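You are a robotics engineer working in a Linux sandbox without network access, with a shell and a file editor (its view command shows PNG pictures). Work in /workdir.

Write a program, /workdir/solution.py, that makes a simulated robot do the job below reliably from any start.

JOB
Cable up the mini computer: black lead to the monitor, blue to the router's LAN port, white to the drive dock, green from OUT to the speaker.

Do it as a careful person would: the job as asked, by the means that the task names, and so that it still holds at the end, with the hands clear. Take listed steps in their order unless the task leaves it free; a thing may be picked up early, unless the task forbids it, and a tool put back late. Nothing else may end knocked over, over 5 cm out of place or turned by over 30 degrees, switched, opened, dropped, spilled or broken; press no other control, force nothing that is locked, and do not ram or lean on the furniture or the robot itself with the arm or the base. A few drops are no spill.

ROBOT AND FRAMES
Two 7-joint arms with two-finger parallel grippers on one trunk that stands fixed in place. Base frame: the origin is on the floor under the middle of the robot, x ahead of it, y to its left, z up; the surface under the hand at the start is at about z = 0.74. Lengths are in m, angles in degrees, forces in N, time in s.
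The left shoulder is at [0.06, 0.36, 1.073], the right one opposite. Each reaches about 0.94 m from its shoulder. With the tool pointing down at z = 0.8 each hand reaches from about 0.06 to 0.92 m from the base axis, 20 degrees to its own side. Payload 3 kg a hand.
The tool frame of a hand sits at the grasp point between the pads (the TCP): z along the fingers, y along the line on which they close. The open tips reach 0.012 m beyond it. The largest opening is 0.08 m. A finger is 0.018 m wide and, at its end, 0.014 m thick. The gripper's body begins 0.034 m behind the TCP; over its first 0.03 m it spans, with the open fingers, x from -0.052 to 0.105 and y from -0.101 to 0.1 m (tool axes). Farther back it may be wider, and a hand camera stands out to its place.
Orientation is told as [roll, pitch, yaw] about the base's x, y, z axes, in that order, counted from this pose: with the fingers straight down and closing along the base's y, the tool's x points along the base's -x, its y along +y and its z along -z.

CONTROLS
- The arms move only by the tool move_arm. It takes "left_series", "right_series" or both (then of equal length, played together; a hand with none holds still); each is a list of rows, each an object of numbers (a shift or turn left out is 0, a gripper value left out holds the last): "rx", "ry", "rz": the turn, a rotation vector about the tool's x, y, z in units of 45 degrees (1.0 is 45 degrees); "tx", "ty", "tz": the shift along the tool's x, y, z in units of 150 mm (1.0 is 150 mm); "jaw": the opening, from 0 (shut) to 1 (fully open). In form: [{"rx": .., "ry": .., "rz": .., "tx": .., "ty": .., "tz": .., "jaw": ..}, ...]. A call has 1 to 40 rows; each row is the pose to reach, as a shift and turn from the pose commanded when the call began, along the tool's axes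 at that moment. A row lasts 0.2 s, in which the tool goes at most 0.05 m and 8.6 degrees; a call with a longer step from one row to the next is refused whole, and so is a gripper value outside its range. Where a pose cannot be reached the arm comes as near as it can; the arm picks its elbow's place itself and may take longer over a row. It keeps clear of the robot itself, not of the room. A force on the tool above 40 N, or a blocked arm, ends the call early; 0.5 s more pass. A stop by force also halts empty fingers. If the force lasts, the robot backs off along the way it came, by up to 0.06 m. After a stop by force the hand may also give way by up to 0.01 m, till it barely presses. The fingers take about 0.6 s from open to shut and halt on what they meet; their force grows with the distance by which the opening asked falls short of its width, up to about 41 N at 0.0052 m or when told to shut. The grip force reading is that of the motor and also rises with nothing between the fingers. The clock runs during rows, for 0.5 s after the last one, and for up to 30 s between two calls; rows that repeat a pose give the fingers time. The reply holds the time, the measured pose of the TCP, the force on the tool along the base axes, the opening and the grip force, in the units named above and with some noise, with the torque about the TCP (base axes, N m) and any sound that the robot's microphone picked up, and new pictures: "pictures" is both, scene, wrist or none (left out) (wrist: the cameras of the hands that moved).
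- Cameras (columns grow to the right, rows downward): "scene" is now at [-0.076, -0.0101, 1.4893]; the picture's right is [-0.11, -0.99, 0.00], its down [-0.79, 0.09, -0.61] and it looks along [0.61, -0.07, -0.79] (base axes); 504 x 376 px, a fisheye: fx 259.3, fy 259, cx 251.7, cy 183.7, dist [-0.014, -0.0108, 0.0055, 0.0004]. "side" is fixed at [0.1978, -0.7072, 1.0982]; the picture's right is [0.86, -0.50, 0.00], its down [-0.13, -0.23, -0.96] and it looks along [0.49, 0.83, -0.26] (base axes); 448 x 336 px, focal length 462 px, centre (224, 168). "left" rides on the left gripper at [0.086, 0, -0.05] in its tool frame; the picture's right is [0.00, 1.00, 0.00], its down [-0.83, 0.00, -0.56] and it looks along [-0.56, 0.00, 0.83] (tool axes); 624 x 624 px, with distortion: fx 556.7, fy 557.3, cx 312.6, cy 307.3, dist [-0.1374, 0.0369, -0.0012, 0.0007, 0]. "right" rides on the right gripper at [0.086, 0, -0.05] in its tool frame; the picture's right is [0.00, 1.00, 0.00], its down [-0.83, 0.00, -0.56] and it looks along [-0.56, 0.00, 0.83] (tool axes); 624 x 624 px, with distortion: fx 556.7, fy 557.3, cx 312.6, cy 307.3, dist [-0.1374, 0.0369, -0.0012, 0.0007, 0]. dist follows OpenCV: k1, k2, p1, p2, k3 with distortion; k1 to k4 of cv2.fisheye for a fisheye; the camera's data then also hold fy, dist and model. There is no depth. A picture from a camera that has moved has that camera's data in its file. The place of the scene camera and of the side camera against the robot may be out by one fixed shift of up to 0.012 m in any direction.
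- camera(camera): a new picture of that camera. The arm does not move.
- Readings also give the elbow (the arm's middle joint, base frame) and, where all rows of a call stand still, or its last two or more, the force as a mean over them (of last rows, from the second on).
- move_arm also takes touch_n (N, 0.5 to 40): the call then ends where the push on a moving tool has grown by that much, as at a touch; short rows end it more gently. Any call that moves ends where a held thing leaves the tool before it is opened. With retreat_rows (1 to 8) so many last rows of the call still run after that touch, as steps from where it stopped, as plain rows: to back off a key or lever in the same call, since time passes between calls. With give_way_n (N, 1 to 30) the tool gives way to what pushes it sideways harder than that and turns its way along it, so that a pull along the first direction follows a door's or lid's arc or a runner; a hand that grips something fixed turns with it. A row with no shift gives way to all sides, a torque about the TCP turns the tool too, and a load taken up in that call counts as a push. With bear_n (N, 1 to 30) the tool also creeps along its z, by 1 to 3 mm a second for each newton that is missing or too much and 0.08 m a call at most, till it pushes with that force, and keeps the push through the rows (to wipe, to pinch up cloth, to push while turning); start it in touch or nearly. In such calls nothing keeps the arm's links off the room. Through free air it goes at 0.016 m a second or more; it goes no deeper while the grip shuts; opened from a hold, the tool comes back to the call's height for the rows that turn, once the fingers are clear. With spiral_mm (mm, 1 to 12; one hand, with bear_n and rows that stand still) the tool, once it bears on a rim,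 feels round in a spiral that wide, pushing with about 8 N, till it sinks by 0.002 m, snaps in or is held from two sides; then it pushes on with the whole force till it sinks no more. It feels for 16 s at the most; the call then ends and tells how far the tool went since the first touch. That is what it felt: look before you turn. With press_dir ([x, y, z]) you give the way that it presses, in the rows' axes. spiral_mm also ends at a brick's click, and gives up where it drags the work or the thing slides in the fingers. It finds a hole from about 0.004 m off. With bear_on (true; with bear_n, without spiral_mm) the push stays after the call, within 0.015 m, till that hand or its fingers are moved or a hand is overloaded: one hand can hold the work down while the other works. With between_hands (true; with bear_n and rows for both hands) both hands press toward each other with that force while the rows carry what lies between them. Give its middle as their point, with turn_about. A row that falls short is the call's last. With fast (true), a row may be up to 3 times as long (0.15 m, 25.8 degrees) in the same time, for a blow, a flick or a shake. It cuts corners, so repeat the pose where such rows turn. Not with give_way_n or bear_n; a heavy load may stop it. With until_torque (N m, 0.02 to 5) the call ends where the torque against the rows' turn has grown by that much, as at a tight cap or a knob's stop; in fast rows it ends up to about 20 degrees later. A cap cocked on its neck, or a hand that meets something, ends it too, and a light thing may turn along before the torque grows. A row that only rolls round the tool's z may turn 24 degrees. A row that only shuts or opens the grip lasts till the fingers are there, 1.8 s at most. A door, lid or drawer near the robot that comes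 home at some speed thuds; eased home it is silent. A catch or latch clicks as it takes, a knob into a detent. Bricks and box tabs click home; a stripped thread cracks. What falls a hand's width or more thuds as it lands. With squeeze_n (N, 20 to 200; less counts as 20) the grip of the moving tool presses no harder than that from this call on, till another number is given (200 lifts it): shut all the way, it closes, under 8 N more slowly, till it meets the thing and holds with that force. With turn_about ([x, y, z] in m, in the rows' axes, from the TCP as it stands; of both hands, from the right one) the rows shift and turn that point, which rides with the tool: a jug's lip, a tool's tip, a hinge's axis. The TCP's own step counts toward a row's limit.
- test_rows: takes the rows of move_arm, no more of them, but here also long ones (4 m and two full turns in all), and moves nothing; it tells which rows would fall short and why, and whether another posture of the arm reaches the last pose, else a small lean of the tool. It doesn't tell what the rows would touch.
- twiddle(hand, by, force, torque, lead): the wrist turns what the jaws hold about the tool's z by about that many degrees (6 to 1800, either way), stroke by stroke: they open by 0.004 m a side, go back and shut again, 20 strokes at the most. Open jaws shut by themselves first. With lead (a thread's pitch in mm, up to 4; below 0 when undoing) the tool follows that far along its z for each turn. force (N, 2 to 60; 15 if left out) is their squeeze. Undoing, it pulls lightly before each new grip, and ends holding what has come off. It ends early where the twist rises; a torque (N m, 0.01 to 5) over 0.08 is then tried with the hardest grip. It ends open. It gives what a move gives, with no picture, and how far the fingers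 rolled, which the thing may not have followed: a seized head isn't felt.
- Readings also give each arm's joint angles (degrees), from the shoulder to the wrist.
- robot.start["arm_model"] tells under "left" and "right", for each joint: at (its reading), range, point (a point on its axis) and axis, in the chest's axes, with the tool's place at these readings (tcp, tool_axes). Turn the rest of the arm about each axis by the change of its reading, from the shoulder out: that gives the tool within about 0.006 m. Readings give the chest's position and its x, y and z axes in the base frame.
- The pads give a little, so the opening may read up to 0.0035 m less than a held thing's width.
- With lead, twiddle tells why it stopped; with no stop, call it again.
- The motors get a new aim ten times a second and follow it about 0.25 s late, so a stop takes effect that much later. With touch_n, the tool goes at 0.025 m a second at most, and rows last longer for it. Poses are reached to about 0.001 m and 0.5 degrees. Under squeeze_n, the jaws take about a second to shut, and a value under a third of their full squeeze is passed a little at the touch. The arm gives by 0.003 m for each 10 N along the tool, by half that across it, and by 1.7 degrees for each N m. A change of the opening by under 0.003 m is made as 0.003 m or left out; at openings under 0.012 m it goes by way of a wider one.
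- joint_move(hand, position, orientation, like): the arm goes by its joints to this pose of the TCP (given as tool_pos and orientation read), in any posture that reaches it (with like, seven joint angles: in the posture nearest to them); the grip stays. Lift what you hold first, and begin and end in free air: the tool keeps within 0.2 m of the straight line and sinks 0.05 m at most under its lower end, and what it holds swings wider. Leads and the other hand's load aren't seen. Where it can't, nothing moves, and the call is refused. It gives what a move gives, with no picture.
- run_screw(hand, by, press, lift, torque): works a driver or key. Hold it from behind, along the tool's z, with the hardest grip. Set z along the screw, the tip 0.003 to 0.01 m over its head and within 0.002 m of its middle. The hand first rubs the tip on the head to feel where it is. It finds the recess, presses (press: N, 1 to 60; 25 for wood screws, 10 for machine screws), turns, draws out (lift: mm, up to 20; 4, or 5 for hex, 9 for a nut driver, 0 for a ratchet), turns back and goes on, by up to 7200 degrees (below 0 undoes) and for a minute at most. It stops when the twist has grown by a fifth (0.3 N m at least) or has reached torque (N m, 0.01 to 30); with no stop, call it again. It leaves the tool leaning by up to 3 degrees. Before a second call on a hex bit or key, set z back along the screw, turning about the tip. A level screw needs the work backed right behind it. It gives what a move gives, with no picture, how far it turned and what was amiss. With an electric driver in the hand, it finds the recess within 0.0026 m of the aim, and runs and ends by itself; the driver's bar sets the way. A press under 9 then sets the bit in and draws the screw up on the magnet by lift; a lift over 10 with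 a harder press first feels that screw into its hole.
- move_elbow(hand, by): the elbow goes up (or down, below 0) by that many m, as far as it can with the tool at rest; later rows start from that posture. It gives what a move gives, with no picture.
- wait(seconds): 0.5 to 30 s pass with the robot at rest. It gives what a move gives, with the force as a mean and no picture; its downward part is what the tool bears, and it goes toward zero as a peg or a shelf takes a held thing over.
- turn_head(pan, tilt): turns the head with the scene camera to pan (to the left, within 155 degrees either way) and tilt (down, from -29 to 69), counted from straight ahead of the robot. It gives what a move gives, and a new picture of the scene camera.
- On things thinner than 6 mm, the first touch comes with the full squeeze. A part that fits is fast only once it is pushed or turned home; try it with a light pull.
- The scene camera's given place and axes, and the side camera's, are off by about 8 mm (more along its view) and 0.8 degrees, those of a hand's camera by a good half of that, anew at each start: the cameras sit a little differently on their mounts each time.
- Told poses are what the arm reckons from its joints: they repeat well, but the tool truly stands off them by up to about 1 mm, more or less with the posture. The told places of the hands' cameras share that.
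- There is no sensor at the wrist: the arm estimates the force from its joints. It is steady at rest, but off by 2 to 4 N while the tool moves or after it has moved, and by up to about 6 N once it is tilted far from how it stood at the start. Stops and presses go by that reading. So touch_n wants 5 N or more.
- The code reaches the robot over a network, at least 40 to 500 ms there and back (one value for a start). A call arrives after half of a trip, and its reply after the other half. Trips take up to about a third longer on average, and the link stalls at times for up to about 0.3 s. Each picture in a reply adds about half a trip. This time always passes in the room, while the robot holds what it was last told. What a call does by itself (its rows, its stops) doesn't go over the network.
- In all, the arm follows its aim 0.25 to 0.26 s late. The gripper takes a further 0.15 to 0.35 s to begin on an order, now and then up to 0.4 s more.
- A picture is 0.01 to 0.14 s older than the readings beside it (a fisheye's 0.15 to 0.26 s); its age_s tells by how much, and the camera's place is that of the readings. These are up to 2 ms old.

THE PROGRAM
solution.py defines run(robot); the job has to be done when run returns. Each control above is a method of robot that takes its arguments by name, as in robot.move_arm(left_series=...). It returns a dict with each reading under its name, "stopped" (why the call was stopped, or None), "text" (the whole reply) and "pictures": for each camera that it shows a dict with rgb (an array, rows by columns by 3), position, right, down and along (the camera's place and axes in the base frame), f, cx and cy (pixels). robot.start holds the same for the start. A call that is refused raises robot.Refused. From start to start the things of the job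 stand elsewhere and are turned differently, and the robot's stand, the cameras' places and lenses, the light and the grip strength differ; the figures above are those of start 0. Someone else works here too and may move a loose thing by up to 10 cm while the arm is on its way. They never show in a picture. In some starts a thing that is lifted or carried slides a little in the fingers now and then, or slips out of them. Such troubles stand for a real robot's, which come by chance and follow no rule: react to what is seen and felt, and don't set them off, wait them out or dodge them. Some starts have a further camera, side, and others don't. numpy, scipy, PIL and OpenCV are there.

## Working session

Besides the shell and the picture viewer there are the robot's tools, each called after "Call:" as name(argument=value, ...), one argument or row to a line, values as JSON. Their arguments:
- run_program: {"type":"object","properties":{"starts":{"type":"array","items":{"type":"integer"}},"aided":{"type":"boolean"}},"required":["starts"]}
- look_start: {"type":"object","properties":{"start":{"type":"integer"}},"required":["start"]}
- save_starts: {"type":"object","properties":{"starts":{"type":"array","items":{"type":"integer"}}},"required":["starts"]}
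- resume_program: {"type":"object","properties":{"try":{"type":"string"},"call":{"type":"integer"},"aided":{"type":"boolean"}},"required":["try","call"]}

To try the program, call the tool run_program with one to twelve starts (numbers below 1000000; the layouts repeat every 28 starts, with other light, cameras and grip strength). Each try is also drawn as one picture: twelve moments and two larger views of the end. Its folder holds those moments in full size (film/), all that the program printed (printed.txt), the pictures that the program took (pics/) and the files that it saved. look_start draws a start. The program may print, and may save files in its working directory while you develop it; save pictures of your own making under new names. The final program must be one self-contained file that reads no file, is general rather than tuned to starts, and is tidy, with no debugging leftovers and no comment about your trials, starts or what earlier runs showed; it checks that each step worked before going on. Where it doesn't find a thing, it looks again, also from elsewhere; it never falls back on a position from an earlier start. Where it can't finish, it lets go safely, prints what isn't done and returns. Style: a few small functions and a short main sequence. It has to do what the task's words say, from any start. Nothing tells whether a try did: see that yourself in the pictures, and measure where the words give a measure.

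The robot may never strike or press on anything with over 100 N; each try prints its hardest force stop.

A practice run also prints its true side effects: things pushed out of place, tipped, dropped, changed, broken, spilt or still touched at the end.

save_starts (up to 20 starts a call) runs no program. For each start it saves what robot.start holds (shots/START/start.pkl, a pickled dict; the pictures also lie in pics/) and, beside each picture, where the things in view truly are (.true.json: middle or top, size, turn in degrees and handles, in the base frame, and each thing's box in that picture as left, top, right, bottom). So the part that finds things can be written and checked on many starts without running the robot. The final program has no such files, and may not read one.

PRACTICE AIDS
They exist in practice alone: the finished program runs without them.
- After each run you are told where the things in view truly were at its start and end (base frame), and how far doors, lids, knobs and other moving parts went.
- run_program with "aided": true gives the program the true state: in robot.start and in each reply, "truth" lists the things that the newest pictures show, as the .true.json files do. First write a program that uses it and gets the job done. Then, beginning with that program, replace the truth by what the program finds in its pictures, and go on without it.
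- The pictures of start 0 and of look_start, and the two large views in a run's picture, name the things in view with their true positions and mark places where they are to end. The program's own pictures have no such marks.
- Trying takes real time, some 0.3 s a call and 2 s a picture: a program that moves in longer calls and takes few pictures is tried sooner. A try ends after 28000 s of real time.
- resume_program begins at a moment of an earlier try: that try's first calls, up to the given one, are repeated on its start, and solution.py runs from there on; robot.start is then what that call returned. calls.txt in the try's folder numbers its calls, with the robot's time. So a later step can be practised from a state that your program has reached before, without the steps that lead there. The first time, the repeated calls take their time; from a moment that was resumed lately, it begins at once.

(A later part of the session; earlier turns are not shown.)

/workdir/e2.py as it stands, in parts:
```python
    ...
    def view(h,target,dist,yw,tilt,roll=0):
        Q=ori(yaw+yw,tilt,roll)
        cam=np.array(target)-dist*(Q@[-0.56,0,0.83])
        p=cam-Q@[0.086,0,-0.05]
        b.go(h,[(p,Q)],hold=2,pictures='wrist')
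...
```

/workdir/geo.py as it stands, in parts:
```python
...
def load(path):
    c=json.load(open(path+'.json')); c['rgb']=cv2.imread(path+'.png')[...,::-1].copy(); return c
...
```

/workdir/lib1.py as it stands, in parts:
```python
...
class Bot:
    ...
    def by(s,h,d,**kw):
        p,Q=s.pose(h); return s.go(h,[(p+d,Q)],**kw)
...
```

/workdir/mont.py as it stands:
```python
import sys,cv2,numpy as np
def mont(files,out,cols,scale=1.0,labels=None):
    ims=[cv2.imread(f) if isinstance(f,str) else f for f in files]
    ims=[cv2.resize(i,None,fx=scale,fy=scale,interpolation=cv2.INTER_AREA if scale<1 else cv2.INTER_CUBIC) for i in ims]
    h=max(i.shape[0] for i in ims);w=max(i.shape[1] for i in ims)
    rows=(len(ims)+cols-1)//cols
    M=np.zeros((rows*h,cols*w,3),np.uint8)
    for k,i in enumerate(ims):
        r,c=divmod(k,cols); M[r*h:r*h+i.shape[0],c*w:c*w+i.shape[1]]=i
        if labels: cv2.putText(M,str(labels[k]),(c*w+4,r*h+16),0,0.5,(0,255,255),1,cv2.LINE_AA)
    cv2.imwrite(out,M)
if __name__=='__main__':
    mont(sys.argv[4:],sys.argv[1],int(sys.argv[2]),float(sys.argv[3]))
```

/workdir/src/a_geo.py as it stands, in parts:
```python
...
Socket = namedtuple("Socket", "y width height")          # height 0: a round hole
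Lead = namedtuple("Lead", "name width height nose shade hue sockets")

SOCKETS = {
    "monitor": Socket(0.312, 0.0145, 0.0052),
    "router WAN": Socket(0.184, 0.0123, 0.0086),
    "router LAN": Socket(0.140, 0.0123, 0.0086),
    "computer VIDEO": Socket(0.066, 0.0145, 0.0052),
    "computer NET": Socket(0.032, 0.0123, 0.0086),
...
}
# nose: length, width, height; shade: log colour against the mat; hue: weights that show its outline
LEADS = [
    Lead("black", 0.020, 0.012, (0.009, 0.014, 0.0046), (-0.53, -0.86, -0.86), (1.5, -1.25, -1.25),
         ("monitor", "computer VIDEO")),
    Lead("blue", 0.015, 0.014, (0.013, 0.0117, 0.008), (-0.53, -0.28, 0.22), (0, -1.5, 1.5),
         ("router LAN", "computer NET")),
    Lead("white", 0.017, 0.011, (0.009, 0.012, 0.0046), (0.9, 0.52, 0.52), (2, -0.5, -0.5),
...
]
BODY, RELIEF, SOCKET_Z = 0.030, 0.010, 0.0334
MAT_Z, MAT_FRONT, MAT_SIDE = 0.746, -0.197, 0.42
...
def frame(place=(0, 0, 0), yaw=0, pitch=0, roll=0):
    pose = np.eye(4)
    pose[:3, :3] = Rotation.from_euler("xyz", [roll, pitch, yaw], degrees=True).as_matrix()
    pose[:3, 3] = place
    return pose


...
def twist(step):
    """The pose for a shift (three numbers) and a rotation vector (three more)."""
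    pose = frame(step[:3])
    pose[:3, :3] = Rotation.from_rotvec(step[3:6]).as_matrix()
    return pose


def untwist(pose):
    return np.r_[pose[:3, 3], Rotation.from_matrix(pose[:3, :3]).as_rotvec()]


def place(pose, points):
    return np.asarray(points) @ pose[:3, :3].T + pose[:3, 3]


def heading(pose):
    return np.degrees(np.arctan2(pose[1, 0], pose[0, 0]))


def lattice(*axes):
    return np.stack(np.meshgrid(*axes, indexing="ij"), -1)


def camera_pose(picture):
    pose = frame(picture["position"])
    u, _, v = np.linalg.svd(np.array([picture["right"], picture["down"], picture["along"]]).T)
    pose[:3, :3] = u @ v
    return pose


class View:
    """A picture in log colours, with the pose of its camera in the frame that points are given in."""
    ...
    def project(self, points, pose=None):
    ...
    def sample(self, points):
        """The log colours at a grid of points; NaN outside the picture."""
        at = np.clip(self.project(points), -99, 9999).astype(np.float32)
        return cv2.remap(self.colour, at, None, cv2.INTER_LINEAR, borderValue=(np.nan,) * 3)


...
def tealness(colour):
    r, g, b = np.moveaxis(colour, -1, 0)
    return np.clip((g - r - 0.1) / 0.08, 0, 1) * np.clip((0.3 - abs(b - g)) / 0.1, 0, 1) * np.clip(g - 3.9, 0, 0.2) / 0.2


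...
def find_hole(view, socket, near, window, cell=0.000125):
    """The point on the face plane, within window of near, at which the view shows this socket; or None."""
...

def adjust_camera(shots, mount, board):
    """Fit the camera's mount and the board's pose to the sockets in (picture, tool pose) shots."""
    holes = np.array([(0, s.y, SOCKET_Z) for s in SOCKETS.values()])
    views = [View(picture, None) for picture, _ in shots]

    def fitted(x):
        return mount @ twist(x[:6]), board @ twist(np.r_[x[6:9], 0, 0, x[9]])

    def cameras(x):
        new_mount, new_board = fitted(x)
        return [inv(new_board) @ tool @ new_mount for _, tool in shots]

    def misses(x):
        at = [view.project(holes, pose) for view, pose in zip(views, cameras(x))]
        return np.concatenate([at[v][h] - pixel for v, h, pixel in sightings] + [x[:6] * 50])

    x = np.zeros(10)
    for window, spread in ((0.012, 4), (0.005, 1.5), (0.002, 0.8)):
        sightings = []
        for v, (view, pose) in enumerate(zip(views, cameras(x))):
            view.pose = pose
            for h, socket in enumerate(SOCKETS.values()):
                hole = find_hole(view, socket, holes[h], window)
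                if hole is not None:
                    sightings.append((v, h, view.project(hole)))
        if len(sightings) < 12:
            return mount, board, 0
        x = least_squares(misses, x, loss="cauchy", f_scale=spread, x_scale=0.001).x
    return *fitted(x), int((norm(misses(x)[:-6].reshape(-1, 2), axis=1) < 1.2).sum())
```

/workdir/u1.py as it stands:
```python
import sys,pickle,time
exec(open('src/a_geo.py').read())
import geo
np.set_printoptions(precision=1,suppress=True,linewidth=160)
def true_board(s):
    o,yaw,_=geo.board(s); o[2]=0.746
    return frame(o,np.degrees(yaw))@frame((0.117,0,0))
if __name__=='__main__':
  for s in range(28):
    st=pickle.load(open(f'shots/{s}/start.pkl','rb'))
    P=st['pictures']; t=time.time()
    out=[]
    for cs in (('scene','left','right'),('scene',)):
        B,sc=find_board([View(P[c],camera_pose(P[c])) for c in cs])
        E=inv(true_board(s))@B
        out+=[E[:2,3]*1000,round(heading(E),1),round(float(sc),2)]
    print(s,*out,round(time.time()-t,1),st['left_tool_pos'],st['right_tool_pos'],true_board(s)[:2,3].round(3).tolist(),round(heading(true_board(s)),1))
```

```bash
cd /workdir && cat > src/b_plug.py <<'EOF'


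# ---------------------------------------------------------------- seeing the plugs
CORNERS = lattice([-1, 1], [-1, 1], [-1, 1]).reshape(-1, 3)
METAL_HUE = (2.4, -1.2, -1.2)


def rounded_box(centre, size, radius):
    ways = lattice(*[[0, 1, 2]] * 3).reshape(-1, 3)[1:]
    corner = np.array(size) / 2 - radius + radius * ways / norm(ways, axis=1, keepdims=True)
    return centre + (CORNERS[:, None] * corner).reshape(-1, 3)


def cone(*rings):
    a = np.linspace(0, 2 * np.pi, 16, endpoint=False)
    return np.concatenate([np.c_[np.full(16, x), r * np.cos(a), r * np.sin(a)] for x, r in rings])


def plug_parts(lead):
    """The convex parts of a plug, each with the colour weights that show it (None: it only hides others)."""
    length, width, height = lead.nose
    nose = cone((0, width / 2), (length, width / 2)) if width == height else \
        rounded_box((length / 2, 0, 0), lead.nose, 0.0005)
    tail = -BODY - RELIEF
    return [(rounded_box((-BODY / 2, 0, 0), (BODY, lead.width, lead.height), 0.0015), lead.hue),
            (cone((-BODY, 0.004), (tail, 0.00275)), lead.hue), (nose, METAL_HUE),
            (cone((tail, 0.002), (tail - 0.01, 0.003)), None)]


def outline(view, pose, parts, covers):
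    """Points of the plug's free outline (plug frame), their outward normals in the picture and colour weights."""
    pixels = [view.project(cloud).astype(np.float32) for cloud in [place(pose, c) for c, _ in parts] + covers]
    hulls = [cv2.convexHull(p, returnPoints=False)[:, 0] for p in pixels]
    shapes = [p[h] for p, h in zip(pixels, hulls)]
    found = []
    for k, (cloud, hue) in enumerate(parts):
        if hue is None:
            continue
        ring = np.r_[hulls[k], hulls[k][0]]
        sides = np.diff(pixels[k][ring], axis=0)
        run = np.r_[0, np.cumsum(norm(sides, axis=1))]
        for s in np.arange(0, run[-1], 3.0):
            i = np.searchsorted(run, s, "right") - 1
            part = (s - run[i]) / (run[i + 1] - run[i])
            u, v = pixels[k][ring[i]] + part * sides[i]
            if all(cv2.pointPolygonTest(shape, (float(u), float(v)), True) < -2
                   for other, shape in enumerate(shapes) if other != k):
                point = cloud[ring[i]] + part * (cloud[ring[i + 1]] - cloud[ring[i]])
                found.append([*point, *(sides[i, ::-1] * [1, -1] / norm(sides[i])), *hue])
    return np.split(np.reshape(found, (-1, 8)), [3, 5], axis=1)


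def find_edges(view, pixels, normals, hues, reach):
    """For each outline point: how far out the best edge lies (pixels), and how strong it is."""
    steps = np.arange(-reach - 3, reach + 3.1, 0.5)
    at = (pixels[:, None] + steps[:, None] * normals[:, None]).astype(np.float32)
    side = (normals[:, None, ::-1] * [1, -1]).astype(np.float32)
    colour = np.mean([cv2.remap(view.colour, at + k * side, None, cv2.INTER_LINEAR, borderValue=(np.nan,) * 3)
                      for k in (-1, 0, 1)], axis=0)
    fall = np.nan_to_num(-2 * gaussian_filter1d((colour * hues[:, None]).sum(-1), 2, order=1))
    best = 5 + (fall * np.exp(-(steps / reach) ** 2 / 2))[:, 5:-5].argmax(1)
    a, b, c = (fall[np.arange(len(best)), best + k] for k in (-1, 0, 1))
    return steps[best] + 0.5 * np.clip((a - c) / np.minimum(2 * (a - 2 * b + c), -1e-6), -1, 1), b


def fit_plug(view, lead, guess, slack, reaches, covers=()):
    """Fit the plug's outline near a guessed pose; slack is what each shift and turn may be off by.

    Gives the pose and the share of the outline that lies on edges."""
    parts, x, score = plug_parts(lead), np.zeros(6), 0
    slack = np.r_[slack[:3], np.radians(slack[3:])]
    centre = guess @ frame((-BODY / 2, 0, 0))

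    def pose(step):
        return centre @ twist(step * slack) @ frame((BODY / 2, 0, 0))

    def misses(step):
        return ((view.project(place(pose(step), points)) - pixels) * normals).sum(1) - out

    for reach in reaches:
        points, normals, hues = outline(view, pose(x), parts, list(covers))
        if len(points) < 12:
            return guess, 0
        pixels = view.project(place(pose(x), points))
        out, strength = find_edges(view, pixels, normals, hues, reach)
        weight = np.clip(strength / 0.1, 0, 1)
        slope = np.array([misses(x + 0.001 * e) + out for e in np.eye(6)]).T / 0.001
        change = np.zeros(6)
        for spread in np.geomspace(reach, reach / 4, 5):
            w = weight / (1 + ((slope @ change - out) / spread) ** 2) / spread
            change = np.linalg.solve(slope.T * w @ slope + np.eye(6), slope.T * w @ out - x)
        x = x + change
        score = np.mean(weight * (abs(misses(x)) < 1.5))
    return pose(x), score


def sort_colours(view, points):
    """For a grid of points on the board: the number of the lead whose colour is seen there, or -1."""
    colour = view.sample(points)
    teal = (np.nan_to_num(tealness(colour)) > 0.9).astype(np.float32)
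    if teal.sum() < 500:
        return np.full(teal.shape, -1)
    seen = np.isfinite(colour).all(-1)
    colour = cv2.GaussianBlur(np.nan_to_num(colour - np.median(colour[teal > 0], axis=0)), (0, 0), 0.7)
    light = cv2.GaussianBlur(colour.mean(-1) * teal, (0, 0), 10) / (cv2.GaussianBlur(teal, (0, 0), 10) + 0.001)
    shades = np.array([(0, 0, 0), (-0.4,) * 3] + [lead.shade for lead in LEADS])
    apart = colour[:, :, None] - light[..., None, None] - shades
    bright = apart.mean(-1, keepdims=True)
    nearest = (((apart - bright) ** 2).sum(-1) + 0.12 * bright[..., 0] ** 2).argmin(-1)
    return np.where(seen, np.maximum(nearest - 2, -1), -1)


ON_MAT = (0.01, 0.01, 0.0001, 0.3, 0.3, 20)


def find_plugs(view, lead):
    """The poses of this lead's plugs that lie on the mat in a board-frame view."""
    grid = lattice(np.arange(-0.32, -0.005, 0.001), np.arange(-0.5, 0.5, 0.001), [lead.height / 2])[:, :, 0]
    mask = (sort_colours(view, grid) == LEADS.index(lead)).astype(np.uint8)
    mask = cv2.morphologyEx(mask, cv2.MORPH_OPEN, cv2.getStructuringElement(cv2.MORPH_ELLIPSE, (9, 9)))
    count, labels = cv2.connectedComponents(mask)
    plugs = []
    for blob in (grid[labels == k] for k in range(1, count)):
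        if not 120 < len(blob) < 2500:
            continue
        guesses = [frame(blob.mean(0), yaw) @ frame((BODY / 2, 0, 0)) for yaw in range(0, 360, 30)]
        tries = sorted((fit_plug(view, lead, g, ON_MAT, (14, 8, 4)) for g in guesses), key=lambda t: -t[1])
        pose, score = max((fit_plug(view, lead, t[0], ON_MAT, (6, 4, 2.5)) for t in tries[:3]), key=lambda t: t[1])
        if score > 0.55:
            plugs.append(pose)
        DEBUG(view, lead, pose, score, [round(float(t[1]), 2) for t in tries[:5]])
    return plugs
EOF
cat > u2.py <<'EOF'
import sys,pickle,time,glob,re
from u1 import *
exec(open('src/b_plug.py').read())
from mont import mont
MOUNT=frame((0.0864,0,-0.0502),90,0,-34.2)
def tool_pose(p,o): return frame(p,o[2],o[1],o[0])@np.diag([-1.,1,-1,1])
def draw(view,lead,pose,covers=(),S=3,half=70,im=None):
    c=view.project(place(pose,[-0.015,0,0])).astype(int)
    pts,n,h=outline(view,pose,plug_parts(lead),list(covers))
    M=np.array([[S,0,-S*(c[0]-half)],[0,S,-S*(c[1]-half)]],float)
    im=cv2.warpAffine(np.ascontiguousarray(view.picture['rgb'][...,::-1]),M,(2*half*S,2*half*S),flags=cv2.INTER_CUBIC)
    for p in view.project(place(pose,pts)): cv2.circle(im,tuple(np.round((p-c+half)*S).astype(int)),1,(0,0,255),-1)
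    return im
ims=[];labs=[]
def DEBUG(view,lead,pose,score,extra):
    print('   ',lead.name,place(pose,[-0.015,0,0])*1000,round(heading(pose),1),round(score,2),extra)
    ims.append(draw(view,lead,pose,S=1,half=100));labs.append(f'{lead.name} {score:.2f}')
def dataset(s,h):
    P=[(m[0],tool_pose(eval(m[1]),eval(m[2]))) for m in re.findall(r't=\S+ (\w+) (\[.*?\]) (\[.*?\])',open(f'runs/005_start{s}/printed.txt').read())]
    allc=[geo.load(f[:-4]) for f in sorted(glob.glob(f'runs/005_start{s}/pics/*_{h}.png'))]
    return [(c,min((x[1] for x in P if x[0]==h),key=lambda T:norm((T@MOUNT)[:3,3]-c['position'])+norm((T@MOUNT)[:3,:3]-camera_pose(c)[:3,:3]))) for c in allc[4:]]
if __name__=='__main__':
  for s in (0,13,15):
    for h in ('left','right'):
        D=dataset(s,h); t=time.time()
        if s==0: print((inv(D[0][1])@camera_pose(D[0][0])-MOUNT).round(3).tolist())
        M,B,n=adjust_camera([D[i] for i in (6,10,11,12,13,14)],MOUNT,true_board(s)@frame((0.004,-0.003,0)))
        print(s,h,n,untwist(inv(MOUNT)@M)*1000,untwist(inv(true_board(s))@B)*1000,round(time.time()-t,1))
        for c,T in D[-2:]:
            v=View(c,inv(B)@T@M); t=time.time()
            for lead in (LEADS[:2] if h=='left' else LEADS[2:]): find_plugs(v,lead)
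            print('  t',round(time.time()-t,1))
  mont(ims,'v/a.png',8,1,labs)
EOF
python3 u2.py
```

```text
[[-0.001, 0.0, -0.0, 0.0], [-0.0, -0.001, -0.001, 0.001], [-0.0, -0.0, -0.0, -0.0], [0.0, 0.0, 0.0, 0.0]]
0 left 38 [ 2.   0.4  1.4 -1.4 -3.6 -3.5] [ 0.8  0.1 -0.   0.   0.   0.1] 1.1
    black [-100.5   84.9    5.9] -89.2 0.71 [0.61, 0.5, 0.31, 0.27, 0.26]
    black [-58.4  84.7   5.9] -89.0 0.67 [0.7, 0.7, 0.67, 0.36, 0.3]
    black [-12.4  58.2   6. ] 107.1 0.22 [0.2, 0.19, 0.18, 0.16, 0.16]
    black [-15.  131.6   6. ] 114.8 0.21 [0.2, 0.16, 0.15, 0.14, 0.14]
    blue [-134.5   86.4    7. ] -89.7 0.89 [0.89, 0.56, 0.37, 0.14, 0.12]
  t 1.3
    black [-223.8  -57.5    6. ] 69.2 0.22 [0.18, 0.15, 0.15, 0.13, 0.13]
    black [-229.3   49.6    6. ] 58.9 0.12 [0.11, 0.11, 0.1, 0.09, 0.09]
    black [-100.6   85.8    5.9] -89.9 0.97 [0.92, 0.53, 0.49, 0.33, 0.26]
    black [-58.3  85.7   5.9] -89.1 0.73 [0.71, 0.51, 0.41, 0.34, 0.27]
    black [-18.8 -42.4   6. ] 97.8 0.32 [0.3, 0.3, 0.25, 0.23, 0.22]
  t 1.3
[[-0.001, 0.0, -0.001, 0.0], [-0.0, -0.001, -0.0, 0.0], [-0.0, -0.001, -0.0, -0.0], [0.0, 0.0, 0.0, 0.0]]
0 right 15 [  4.4 -20.2  17.6  -8.4  -1.7   1.3] [  3.5   8.4 -26.2   0.    0.    3.7] 1.0
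    white [-153.   -83.9    5.7] 89.7 0.87 [0.89, 0.81, 0.6, 0.57, 0.26]
    white [ -9.9 -65.5   5.5] -89.7 0.41 [0.41, 0.28, 0.16, 0.15, 0.15]
    white [-9.6 31.2  5.5] -90.6 0.31 [0.3, 0.23, 0.19, 0.18, 0.17]
    green [-118.1  -84.1    5.5] 89.9 0.95 [0.96, 0.96, 0.96, 0.63, 0.62]
    green [-75.3 -84.2   5.5] 89.9 0.98 [0.98, 0.98, 0.98, 0.62, 0.62]
  t 1.2
    white [-191.6 -110.7    5.6] 90.9 0.83 [0.83, 0.82, 0.61, 0.32, 0.26]
    white [-191.5   57.5    5.5] 94.9 0.2 [0.22, 0.2, 0.18, 0.16, 0.16]
    white [-147.9 -110.7    5.6] 90.2 0.85 [0.85, 0.85, 0.57, 0.3, 0.28]
    white [-158.3   43.3    5.5] 170.2 0.23 [0.23, 0.22, 0.21, 0.15, 0.14]
    white [-117.5   55.8    5.5] 161.8 0.21 [0.18, 0.16, 0.15, 0.15, 0.14]
    white [-16.    5.7   5.5] -178.0 0.32 [0.36, 0.28, 0.27, 0.27, 0.25]
    green [-112.5 -111.     5.6] 90.1 0.93 [0.94, 0.93, 0.93, 0.63, 0.63]
    green [ -69.1 -111.     5.5] 89.9 0.96 [0.96, 0.96, 0.95, 0.62, 0.62]
  t 1.6
13 left 37 [ 0.3  4.  -2.2  2.2 -0.7 -2.7] [ 0.8 -0.3  0.3  0.   0.   1.9] 0.9
    black [-100.3   85.1    5.9] -89.1 0.74 [0.65, 0.56, 0.44, 0.27, 0.26]
    black [-58.4  85.1   5.9] -89.3 0.67 [0.69, 0.67, 0.67, 0.34, 0.29]
    black [-14.7  56.    6. ] -98.4 0.26 [0.23, 0.17, 0.16, 0.16, 0.13]
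    black [ -7.3 144.5   6. ] 93.5 0.28 [0.26, 0.19, 0.17, 0.14, 0.14]
    blue [-134.4   86.8    7. ] -89.7 0.86 [0.88, 0.87, 0.55, 0.16, 0.13]
  t 1.3
    black [-220.9  -35.9    6. ] 172.4 0.22 [0.2, 0.16, 0.16, 0.16, 0.15]
    black [-100.8   85.3    5.9] -89.8 1.0 [0.91, 0.37, 0.26, 0.24, 0.22]
    black [-58.5  85.3   5.9] -89.1 0.74 [0.74, 0.43, 0.37, 0.23, 0.22]
    black [-20.2 -37.9   6. ] 98.2 0.3 [0.28, 0.26, 0.23, 0.22, 0.22]
  t 1.0
13 right 35 [ 5.2  0.9 -3.1 -2.9  1.8 -4.3] [-0.9  1.1 -0.5  0.   0.   3.4] 0.9
    white [-134.7  -85.1    5.5] 89.8 1.0 [0.99, 0.98, 0.94, 0.61, 0.37]
    green [-100.7  -85.     5.4] 89.8 0.96 [0.96, 0.95, 0.95, 0.65, 0.64]
    green [-58.6 -85.    5.4] 89.7 0.94 [0.96, 0.96, 0.96, 0.65, 0.65]
  t 0.8
    white [-134.7  -85.1    5.5] 89.8 1.0 [1.0, 0.99, 0.97, 0.61, 0.53]
    green [-100.8  -85.1    5.4] 89.8 0.94 [0.96, 0.95, 0.94, 0.65, 0.64]
    green [-58.8 -85.1   5.4] 89.9 0.92 [0.96, 0.96, 0.96, 0.64, 0.62]
  t 0.9
15 left 39 [  1.7   1.2 -10.   -8.1  -1.5   6.3] [0.8 0.3 0.9 0.  0.  2.3] 0.9
    black [-100.5   85.4    5.9] -89.2 0.74 [0.68, 0.48, 0.46, 0.3, 0.24]
    black [-58.6  85.3   5.9] -89.1 0.68 [0.68, 0.67, 0.66, 0.39, 0.36]
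    black [-8.2 12.3  6. ] -94.2 0.37 [0.37, 0.29, 0.23, 0.16, 0.16]
    black [ -4.  139.8   6. ] -84.0 0.3 [0.29, 0.26, 0.18, 0.15, 0.15]
    blue [-134.5   87.     6.9] -89.4 0.88 [0.88, 0.79, 0.56, 0.17, 0.14]
  t 1.2
    black [-219.1  -38.4    6. ] -1.0 0.24 [0.22, 0.19, 0.17, 0.16, 0.16]
    black [-100.6   85.     5.9] -89.8 0.99 [0.95, 0.61, 0.4, 0.3, 0.27]
    black [-58.4  84.9   5.9] -89.2 0.74 [0.72, 0.56, 0.51, 0.41, 0.35]
    black [-24.3 -38.    6. ] 98.3 0.37 [0.33, 0.31, 0.27, 0.25, 0.21]
  t 1.0
15 right 29 [-2.   0.8 -2.2 -3.9  6.1 -0.6] [ 0.6  0.3  1.   0.   0.  -0.8] 0.9
    white [-134.5  -85.2    5.6] 89.8 1.0 [1.0, 0.99, 0.98, 0.59, 0.57]
    green [-100.6  -85.1    5.4] 90.0 0.94 [0.95, 0.95, 0.95, 0.65, 0.64]
    green [-58.6 -85.1   5.4] 89.9 0.9 [0.96, 0.96, 0.96, 0.66, 0.66]
  t 0.8
    white [-177.   -85.1    5.5] 90.3 0.94 [0.93, 0.93, 0.6, 0.56, 0.39]
    white [-182.    75.1    5.5] 89.8 0.32 [0.23, 0.22, 0.18, 0.17, 0.17]
    white [-135.   -85.1    5.5] 89.9 1.0 [1.0, 1.0, 0.96, 0.61, 0.53]
    white [-144.6   62.6    5.5] 177.7 0.26 [0.26, 0.15, 0.15, 0.15, 0.14]
    white [-110.1   60.6    5.5] -5.9 0.25 [0.25, 0.21, 0.2, 0.18, 0.18]
    green [-101.   -85.     5.5] 89.9 0.95 [0.96, 0.95, 0.95, 0.66, 0.66]
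    green [-59.3 -85.    5.4] 89.8 0.95 [0.96, 0.96, 0.95, 0.65, 0.64]
  t 1.5
```

View /workdir/v/a.png

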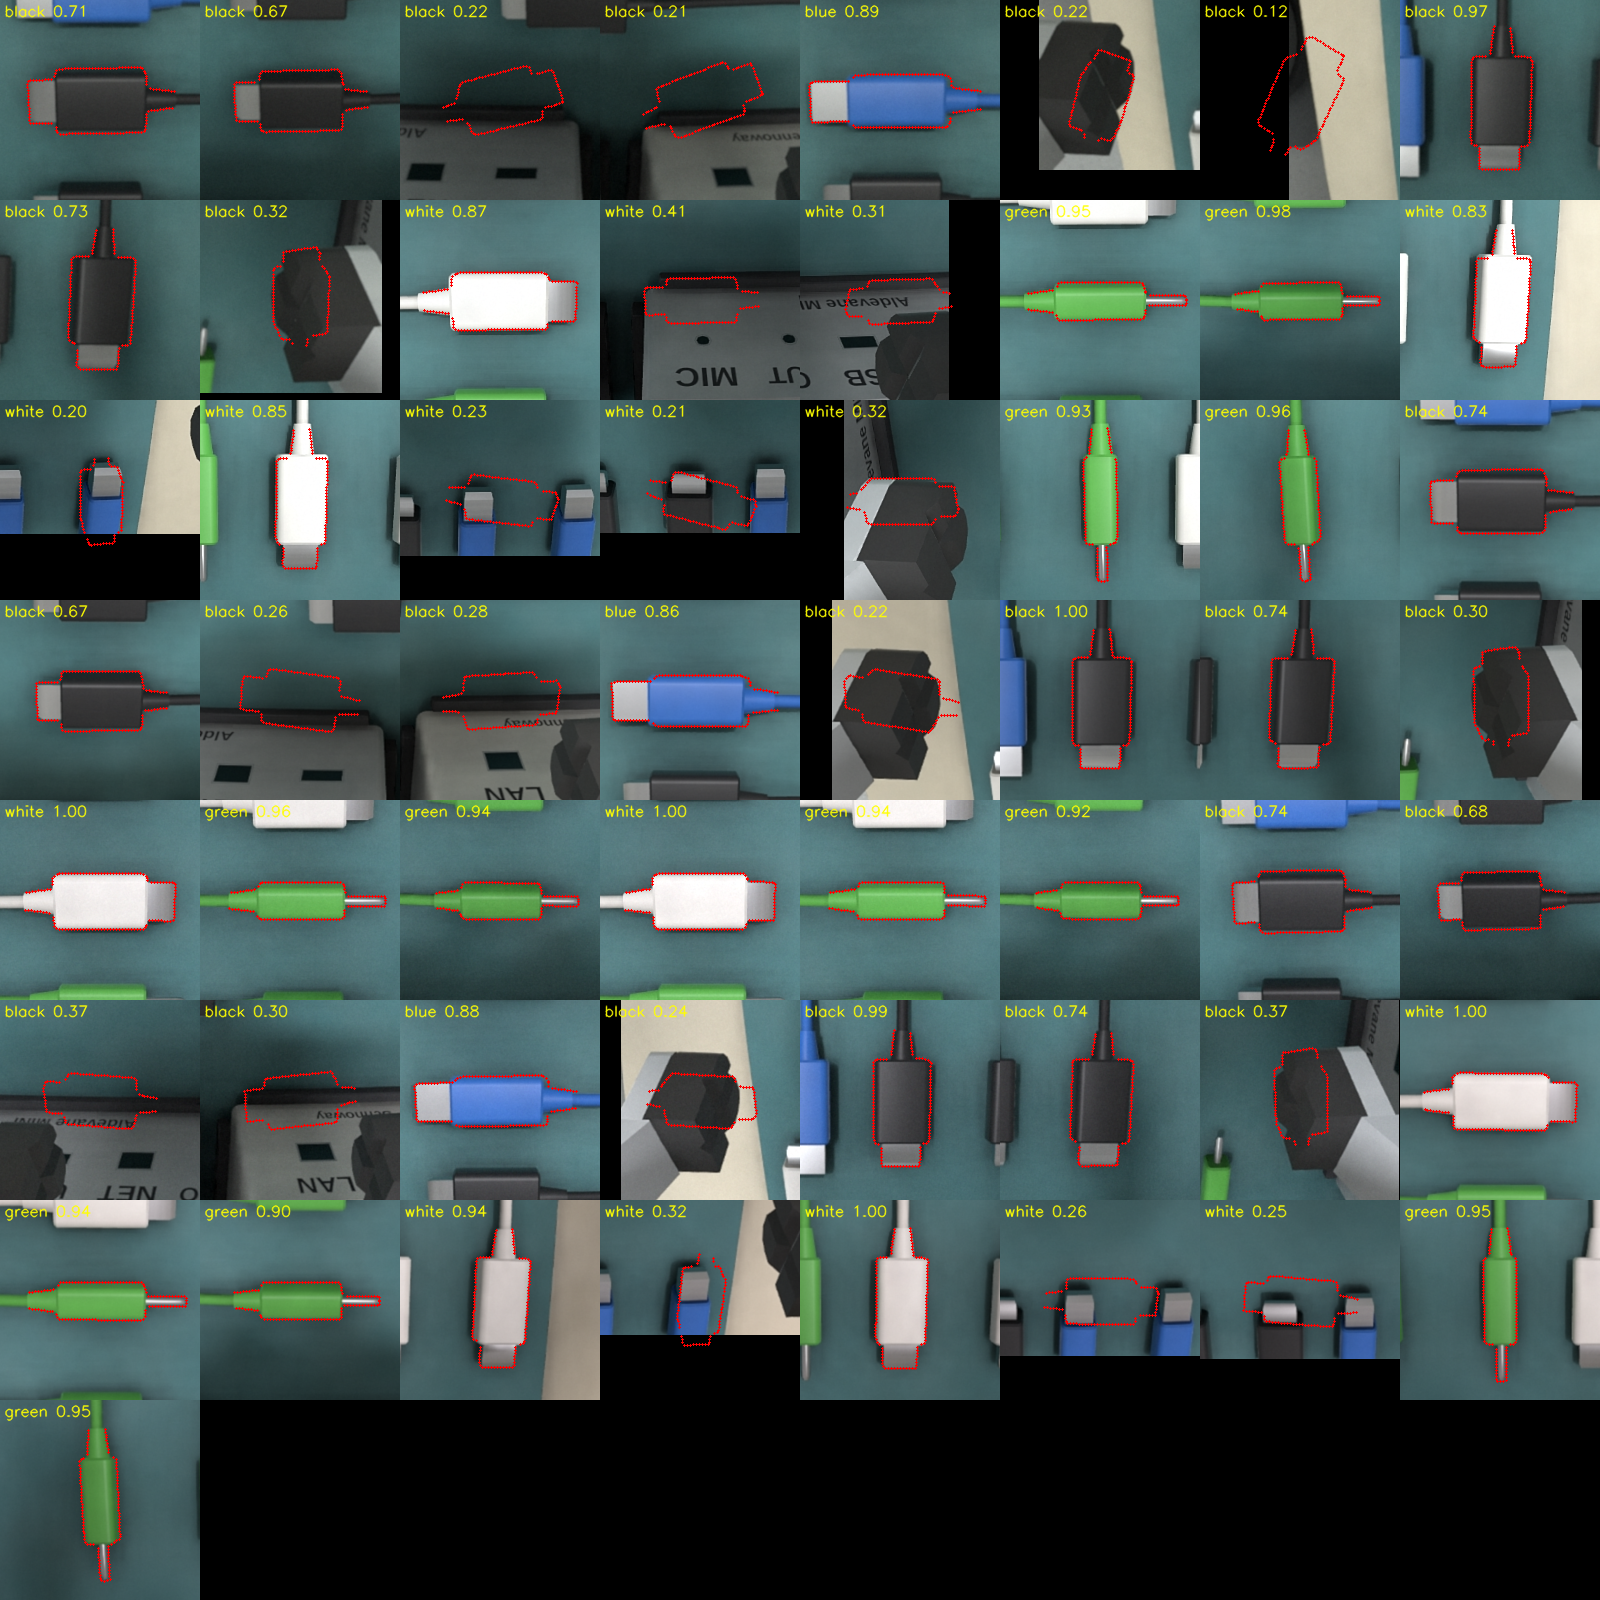

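```bash
cd /workdir && cat > u3.py <<'EOF'
from u2 import *
pal=np.array([(0,0,0),(255,0,0),(255,255,255),(0,255,0),(120,120,60)],np.uint8)
out=[]
for s in (0,13,15):
    for h in ('left','right'):
        D=dataset(s,h)
        if s==0: print([ (T[:3,3].round(3).tolist(), round(float(norm((T@MOUNT)[:3,3]-c['position']))*1000,1)) for c,T in D])
        c,T=D[-1]
        v=View(c,inv(true_board(s))@T@MOUNT)
        grid = lattice(np.arange(-0.25, -0.005, 0.001), np.arange(-0.17, 0.17, 0.001), [0.006])[:, :, 0]
        out+= [np.nan_to_num(np.exp(v.sample(grid))-12).astype(np.uint8)[...,::-1], pal[sort_colours(v,grid)]]
mont(out,'v/b.png',4,1)
EOF
python3 u3.py
```

```text
[([0.707, 0.306, 0.82], 0.7), ([0.698, 0.306, 0.83], 0.9), ([0.637, 0.309, 0.83], 0.6), ([0.702, 0.134, 0.82], 0.6), ([0.692, 0.135, 0.83], 0.8), ([0.632, 0.136, 0.83], 0.8), ([0.7, 0.044, 0.819], 0.6), ([0.689, 0.045, 0.831], 0.5), ([0.628, 0.046, 0.83], 0.6), ([0.644, 0.076, 0.905], 0.9), ([0.66, 0.016, 0.905], 0.8), ([0.665, 0.135, 0.906], 0.5), ([0.666, 0.076, 0.976], 0.8), ([0.567, 0.078, 0.892], 0.7), ([0.641, 0.016, 0.917], 0.5), ([0.645, 0.136, 0.917], 0.9), ([0.572, 0.079, 0.987], 0.6), ([0.67, 0.075, 0.87], 0.7), ([0.629, 0.037, 0.87], 0.8)]
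[([0.689, -0.301, 0.82], 0.6), ([0.679, -0.3, 0.83], 0.5), ([0.618, -0.299, 0.83], 0.5), ([0.692, -0.17, 0.82], 0.6), ([0.682, -0.171, 0.83], 0.5), ([0.623, -0.169, 0.829], 0.5), ([0.696, -0.025, 0.821], 0.5), ([0.687, -0.026, 0.83], 0.4), ([0.627, -0.023, 0.83], 0.4), ([0.637, -0.085, 0.905], 0.3), ([0.656, -0.144, 0.906], 0.5), ([0.659, -0.025, 0.906], 0.6), ([0.661, -0.085, 0.976], 0.2), ([0.562, -0.081, 0.891], 0.4), ([0.636, -0.143, 0.918], 0.4), ([0.64, -0.025, 0.918], 0.5), ([0.567, -0.082, 0.986], 0.4), ([0.665, -0.085, 0.871], 0.6), ([0.626, -0.044, 0.87], 0.7)]
```

View /workdir/v/b.png

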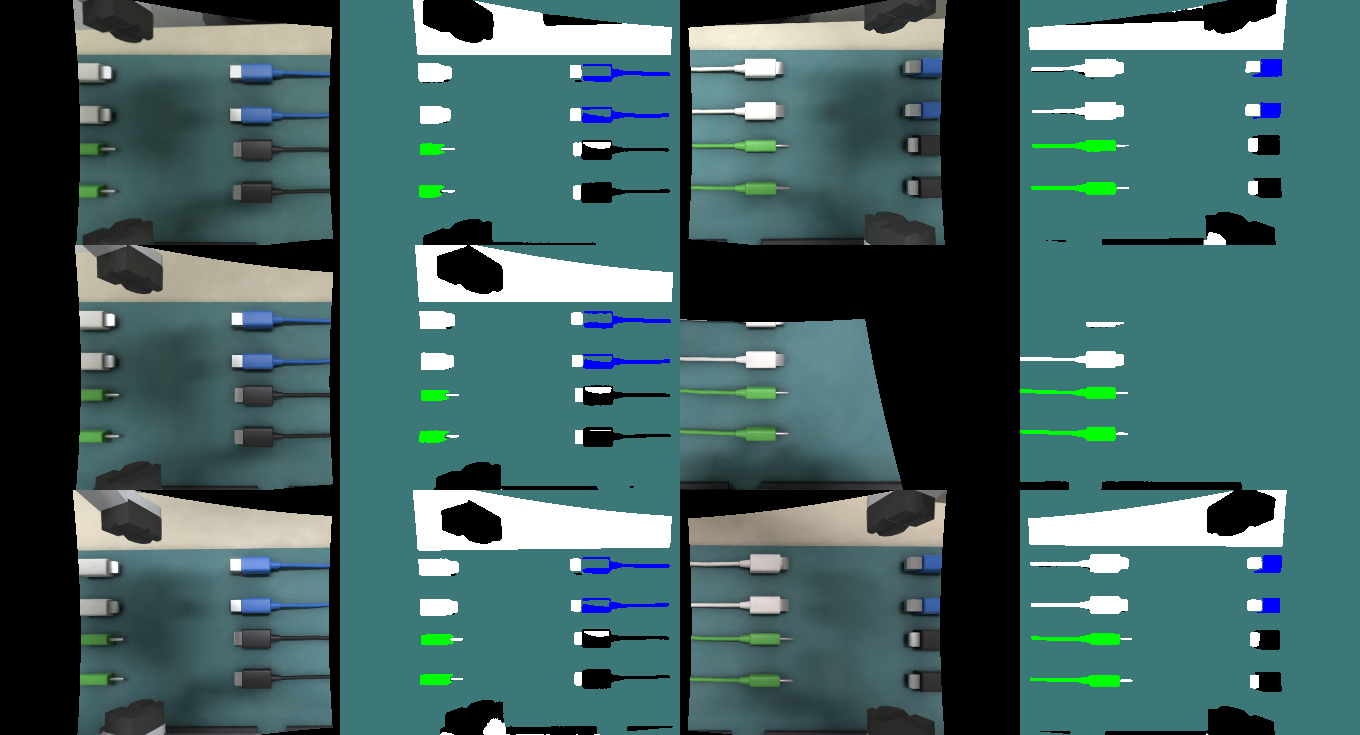

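```bash
cd /workdir && cat > u4.py <<'EOF'
from u2 import *
s,h=0,'right'
D=dataset(s,h)
out=[]
for i in (6,10,11,12,13,14):
    c,T=D[i]
    v=View(c,inv(true_board(s)@frame((0.004,-0.003,0)))@T@MOUNT)
    im=np.ascontiguousarray(c['rgb'][...,::-1])
    for n,so in SOCKETS.items():
        p=np.array([0,so.y,SOCKET_Z]); q=find_hole(v,so,p,0.012)
        cv2.circle(im,tuple(v.project(p).astype(int)),3,(0,255,255),1)
        if q is not None: cv2.circle(im,tuple(v.project(q).astype(int)),3,(0,0,255),-1)
    out.append(im)
mont(out,'v/b.png',3,0.8)
EOF
python3 u4.py
```

```text
(no output)
```

View /workdir/v/b.png

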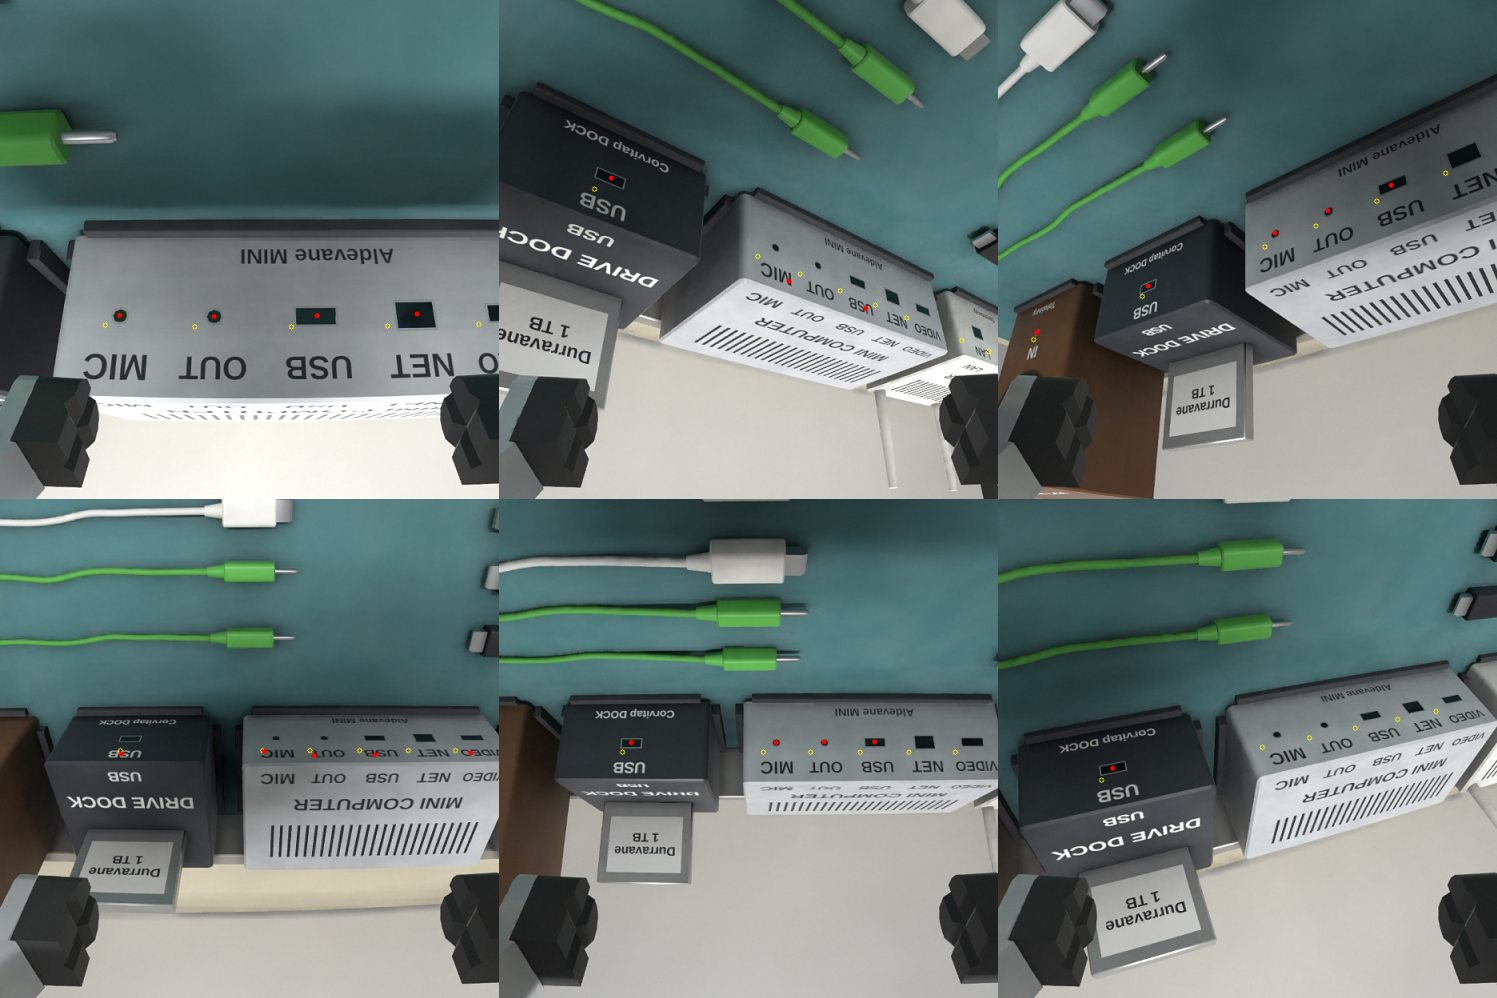

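```bash
cd /workdir && python3 - <<'EOF'
s=open('src/a_geo.py').read()
i=s.index('def adjust_camera')
s=s[:i]+'''def adjust_camera(shots, mount, board):
    """Fit the camera's mount and the board's pose to the sockets in (picture, tool pose) shots.

    Gives both, and the number of socket sightings that agree with them."""
    holes = np.array([(0, s.y, SOCKET_Z) for s in SOCKETS.values()])
    slack = np.array([0.005] * 3 + [0.008] * 3 + [0.01, 0.01, 0.005, 0.02])
    views = [View(picture, None) for picture, _ in shots]
    x, sightings = np.zeros(10), {}

    def fitted(x):
        step = x * slack
        return mount @ twist(step[:6]), board @ twist(np.r_[step[6:9], 0, 0, step[9]])

    def cameras(x):
        new_mount, new_board = fitted(x)
        return [inv(new_board) @ tool @ new_mount for _, tool in shots]

    def misses(x):
        at = [view.project(holes, pose) for view, pose in zip(views, cameras(x))]
        return np.concatenate([at[v][h] - pixel for (v, h), pixel in sightings.items()] + [x / 3])

    everyone = range(len(views))
    for chosen, window, spread in [([v], 0.014 if v == 0 else 0.009, 3) for v in everyone] + \\
            [(everyone, 0.004, 1.5), (everyone, 0.002, 0.8)]:
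        for v in chosen:
            views[v].pose = cameras(x)[v]
            for h, socket in enumerate(SOCKETS.values()):
                sightings.pop((v, h), None)
                hole = find_hole(views[v], socket, holes[h], window)
                if hole is not None:
                    sightings[v, h] = views[v].project(hole)
        x = least_squares(misses, x, loss="soft_l1" if spread > 2 else "cauchy", f_scale=spread).x
    return *fitted(x), int((norm(misses(x)[:-10].reshape(-1, 2), axis=1) < 1.2).sum())
'''
s=s.replace('"name width height nose shade hue sockets"','"name width height nose hue sockets"')
i=s.index('# nose: length');j=s.index('BODY, RELIEF')
s=s[:i]+'''# nose: length, width, height; hue: the weights of log red, green and blue that set the plug off from the mat
LEADS = [
    Lead("black", 0.020, 0.012, (0.009, 0.014, 0.0046), (1.5, -1.25, -1.25), ("monitor", "computer VIDEO")),
    Lead("blue", 0.015, 0.014, (0.013, 0.0117, 0.008), (0, -1.5, 1.5), ("router LAN", "computer NET")),
    Lead("white", 0.017, 0.011, (0.009, 0.012, 0.0046), (2, -0.5, -0.5), ("drive dock", "computer USB")),
    Lead("green", 0.011, 0.011, (0.014, 0.0035, 0.0035), (0, 1.5, -1.5), ("speaker", "computer OUT")),
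]
'''+s[j:]
open('src/a_geo.py','w').write(s)
s=open('src/b_plug.py').read()
i=s.index('def sort_colours');j=s.index('ON_MAT =')
s=s[:i]+'''def sort_colours(view, points):
    """For a grid of points on the board: a mask of where each lead's colour is seen."""
    colour = view.sample(points)
    teal = (np.nan_to_num(tealness(colour)) > 0.9).astype(np.float32)
    mat = np.median(colour[teal > 0], axis=0) if teal.any() else np.nan
    r, g, b = cv2.split(cv2.GaussianBlur(np.nan_to_num(colour - mat), (0, 0), 0.7))
    light = g - cv2.GaussianBlur(g * teal, (0, 0), 10) / (cv2.GaussianBlur(teal, (0, 0), 10) + 0.001)
    blue, green = b - g > 0.2, (b - g < -0.25) & (r - g < 0.15)
    grey = (r - g > 0.14) & ~blue & ~green
    return {"black": grey & (light < 0.15), "blue": blue, "white": grey & (light > 0) & (b - g > -0.1), "green": green}


'''+s[j:]
s=s.replace("(sort_colours(view, grid) == LEADS.index(lead))","sort_colours(view, grid)[lead.name]")
open('src/b_plug.py','w').write(s)
EOF
sed -i 's/for i in (6,10,11,12,13,14)\]/for i in (13,6,10,11,14,12)]/; s/    print(.   .,lead.name/    if score>0.45: print("   ",lead.name/' u2.py && python3 u2.py
```

```text
[[-0.001, 0.0, -0.0, 0.0], [-0.0, -0.001, -0.001, 0.001], [-0.0, -0.0, -0.0, -0.0], [0.0, 0.0, 0.0, 0.0]]
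0 left 38 [ 2.   0.4  1.4 -1.3 -3.6 -3.5] [ 0.8  0.1 -0.   0.   0.   0.1] 1.0
    black [-100.4   84.9    5.9] -89.2 0.71 [0.61, 0.46, 0.32, 0.26, 0.25]
    black [-58.4  84.7   5.9] -89.0 0.67 [0.69, 0.69, 0.67, 0.32, 0.31]
    blue [-134.5   86.4    7. ] -89.7 0.89 [0.89, 0.89, 0.85, 0.56, 0.17]
  t 1.0
    black [-100.6   85.8    5.9] -89.9 0.97 [0.92, 0.54, 0.47, 0.33, 0.29]
    black [-58.3  85.7   5.9] -89.1 0.73 [0.71, 0.5, 0.38, 0.34, 0.29]
    blue [-176.4   87.2    7. ] -90.7 0.77 [0.8, 0.78, 0.73, 0.57, 0.19]
    blue [-134.7   87.3    7. ] -90.4 0.88 [0.89, 0.88, 0.8, 0.55, 0.19]
  t 1.2
[[-0.001, 0.0, -0.001, 0.0], [-0.0, -0.001, -0.0, 0.0], [-0.0, -0.001, -0.0, -0.0], [0.0, 0.0, 0.0, 0.0]]
0 right 35 [ -3.7   1.9   3.6 -11.8  -6.2   5.4] [ 0.4 -0.4  0.5  0.   0.  -2.3] 1.0
    white [-134.7  -85.1    5.5] 89.8 1.0 [0.99, 0.99, 0.7, 0.6, 0.27]
    green [-100.7  -85.     5.4] 89.9 0.92 [0.95, 0.95, 0.95, 0.64, 0.64]
    green [-58.8 -85.    5.4] 89.9 0.95 [0.96, 0.96, 0.96, 0.65, 0.65]
  t 0.6
    white [-176.4  -85.3    5.4] 90.2 0.93 [0.93, 0.93, 0.63, 0.4, 0.25]
    white [-134.5  -85.4    5.5] 90.1 0.99 [0.99, 0.98, 0.6, 0.56, 0.49]
    green [-100.4  -85.3    5.5] 89.9 0.95 [0.96, 0.96, 0.96, 0.64, 0.64]
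    green [-58.6 -85.2   5.4] 89.8 0.96 [0.96, 0.96, 0.96, 0.64, 0.64]
  t 1.2
13 left 38 [ 0.3  4.  -2.2  2.2 -0.7 -2.7] [ 0.8 -0.3  0.3  0.   0.   1.9] 0.9
    black [-100.3   85.1    5.9] -89.1 0.74 [0.65, 0.55, 0.48, 0.31, 0.31]
    black [-58.4  85.1   5.9] -89.3 0.67 [0.69, 0.67, 0.64, 0.35, 0.33]
    blue [-134.4   86.8    7. ] -89.7 0.86 [0.88, 0.88, 0.84, 0.55, 0.21]
  t 1.0
    black [-100.8   85.3    5.9] -89.8 1.0 [0.96, 0.57, 0.37, 0.36, 0.32]
    black [-58.5  85.3   5.9] -89.1 0.74 [0.74, 0.62, 0.55, 0.43, 0.26]
    blue [-176.5   86.7    7. ] -90.6 0.78 [0.8, 0.79, 0.78, 0.57, 0.21]
    blue [-134.9   86.9    6.9] -90.1 0.88 [0.9, 0.88, 0.87, 0.56, 0.19]
  t 1.1
13 right 35 [ 5.2  0.9 -3.1 -2.9  1.8 -4.3] [-0.9  1.1 -0.5  0.   0.   3.4] 0.9
    white [-134.7  -85.1    5.5] 89.8 1.0 [0.99, 0.98, 0.94, 0.61, 0.36]
    green [-100.7  -85.     5.4] 89.8 0.96 [0.96, 0.95, 0.95, 0.65, 0.64]
    green [-58.6 -85.    5.4] 89.7 0.94 [0.97, 0.96, 0.96, 0.65, 0.65]
  t 0.6
    white [-134.7  -85.1    5.5] 89.8 1.0 [1.0, 0.98, 0.97, 0.61, 0.36]
    green [-100.8  -85.1    5.4] 89.8 0.94 [0.96, 0.95, 0.95, 0.65, 0.64]
    green [-58.8 -85.1   5.4] 89.9 0.92 [0.96, 0.96, 0.95, 0.66, 0.61]
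  t 0.6
15 left 39 [  1.7   1.2 -10.   -8.1  -1.5   6.3] [0.8 0.3 0.9 0.  0.  2.2] 0.9
    black [-100.5   85.4    5.9] -89.2 0.74 [0.68, 0.51, 0.51, 0.31, 0.28]
    black [-58.6  85.3   5.9] -89.1 0.68 [0.71, 0.68, 0.65, 0.38, 0.37]
    blue [-134.5   87.     6.9] -89.4 0.88 [0.89, 0.88, 0.88, 0.57, 0.18]
  t 1.0
    black [-100.6   85.     5.9] -89.8 1.0 [0.96, 0.62, 0.45, 0.43, 0.32]
    black [-58.4  84.9   5.9] -89.2 0.74 [0.72, 0.56, 0.53, 0.47, 0.36]
    blue [-176.2   86.2    7. ] -90.7 0.77 [0.77, 0.74, 0.71, 0.57, 0.21]
    blue [-134.6   86.5    6.9] -90.4 0.9 [0.88, 0.88, 0.87, 0.58, 0.22]
  t 1.2
15 right 29 [-2.   0.8 -2.2 -3.9  6.1 -0.6] [ 0.6  0.3  1.   0.   0.  -0.8] 0.9
    white [-134.5  -85.2    5.6] 89.8 1.0 [1.0, 0.99, 0.98, 0.59, 0.58]
    green [-100.6  -85.1    5.4] 90.0 0.94 [0.95, 0.95, 0.95, 0.65, 0.64]
    green [-58.6 -85.1   5.4] 89.9 0.9 [0.96, 0.96, 0.96, 0.66, 0.66]
  t 0.7
    white [-177.   -85.1    5.5] 90.3 0.94 [0.93, 0.93, 0.6, 0.4, 0.38]
    white [-135.   -85.1    5.5] 89.9 1.0 [1.0, 1.0, 0.91, 0.61, 0.55]
    green [-101.   -85.     5.5] 89.9 0.95 [0.96, 0.95, 0.95, 0.66, 0.65]
    green [-59.3 -85.    5.4] 89.8 0.95 [0.96, 0.96, 0.95, 0.65, 0.64]
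  t 1.4
```

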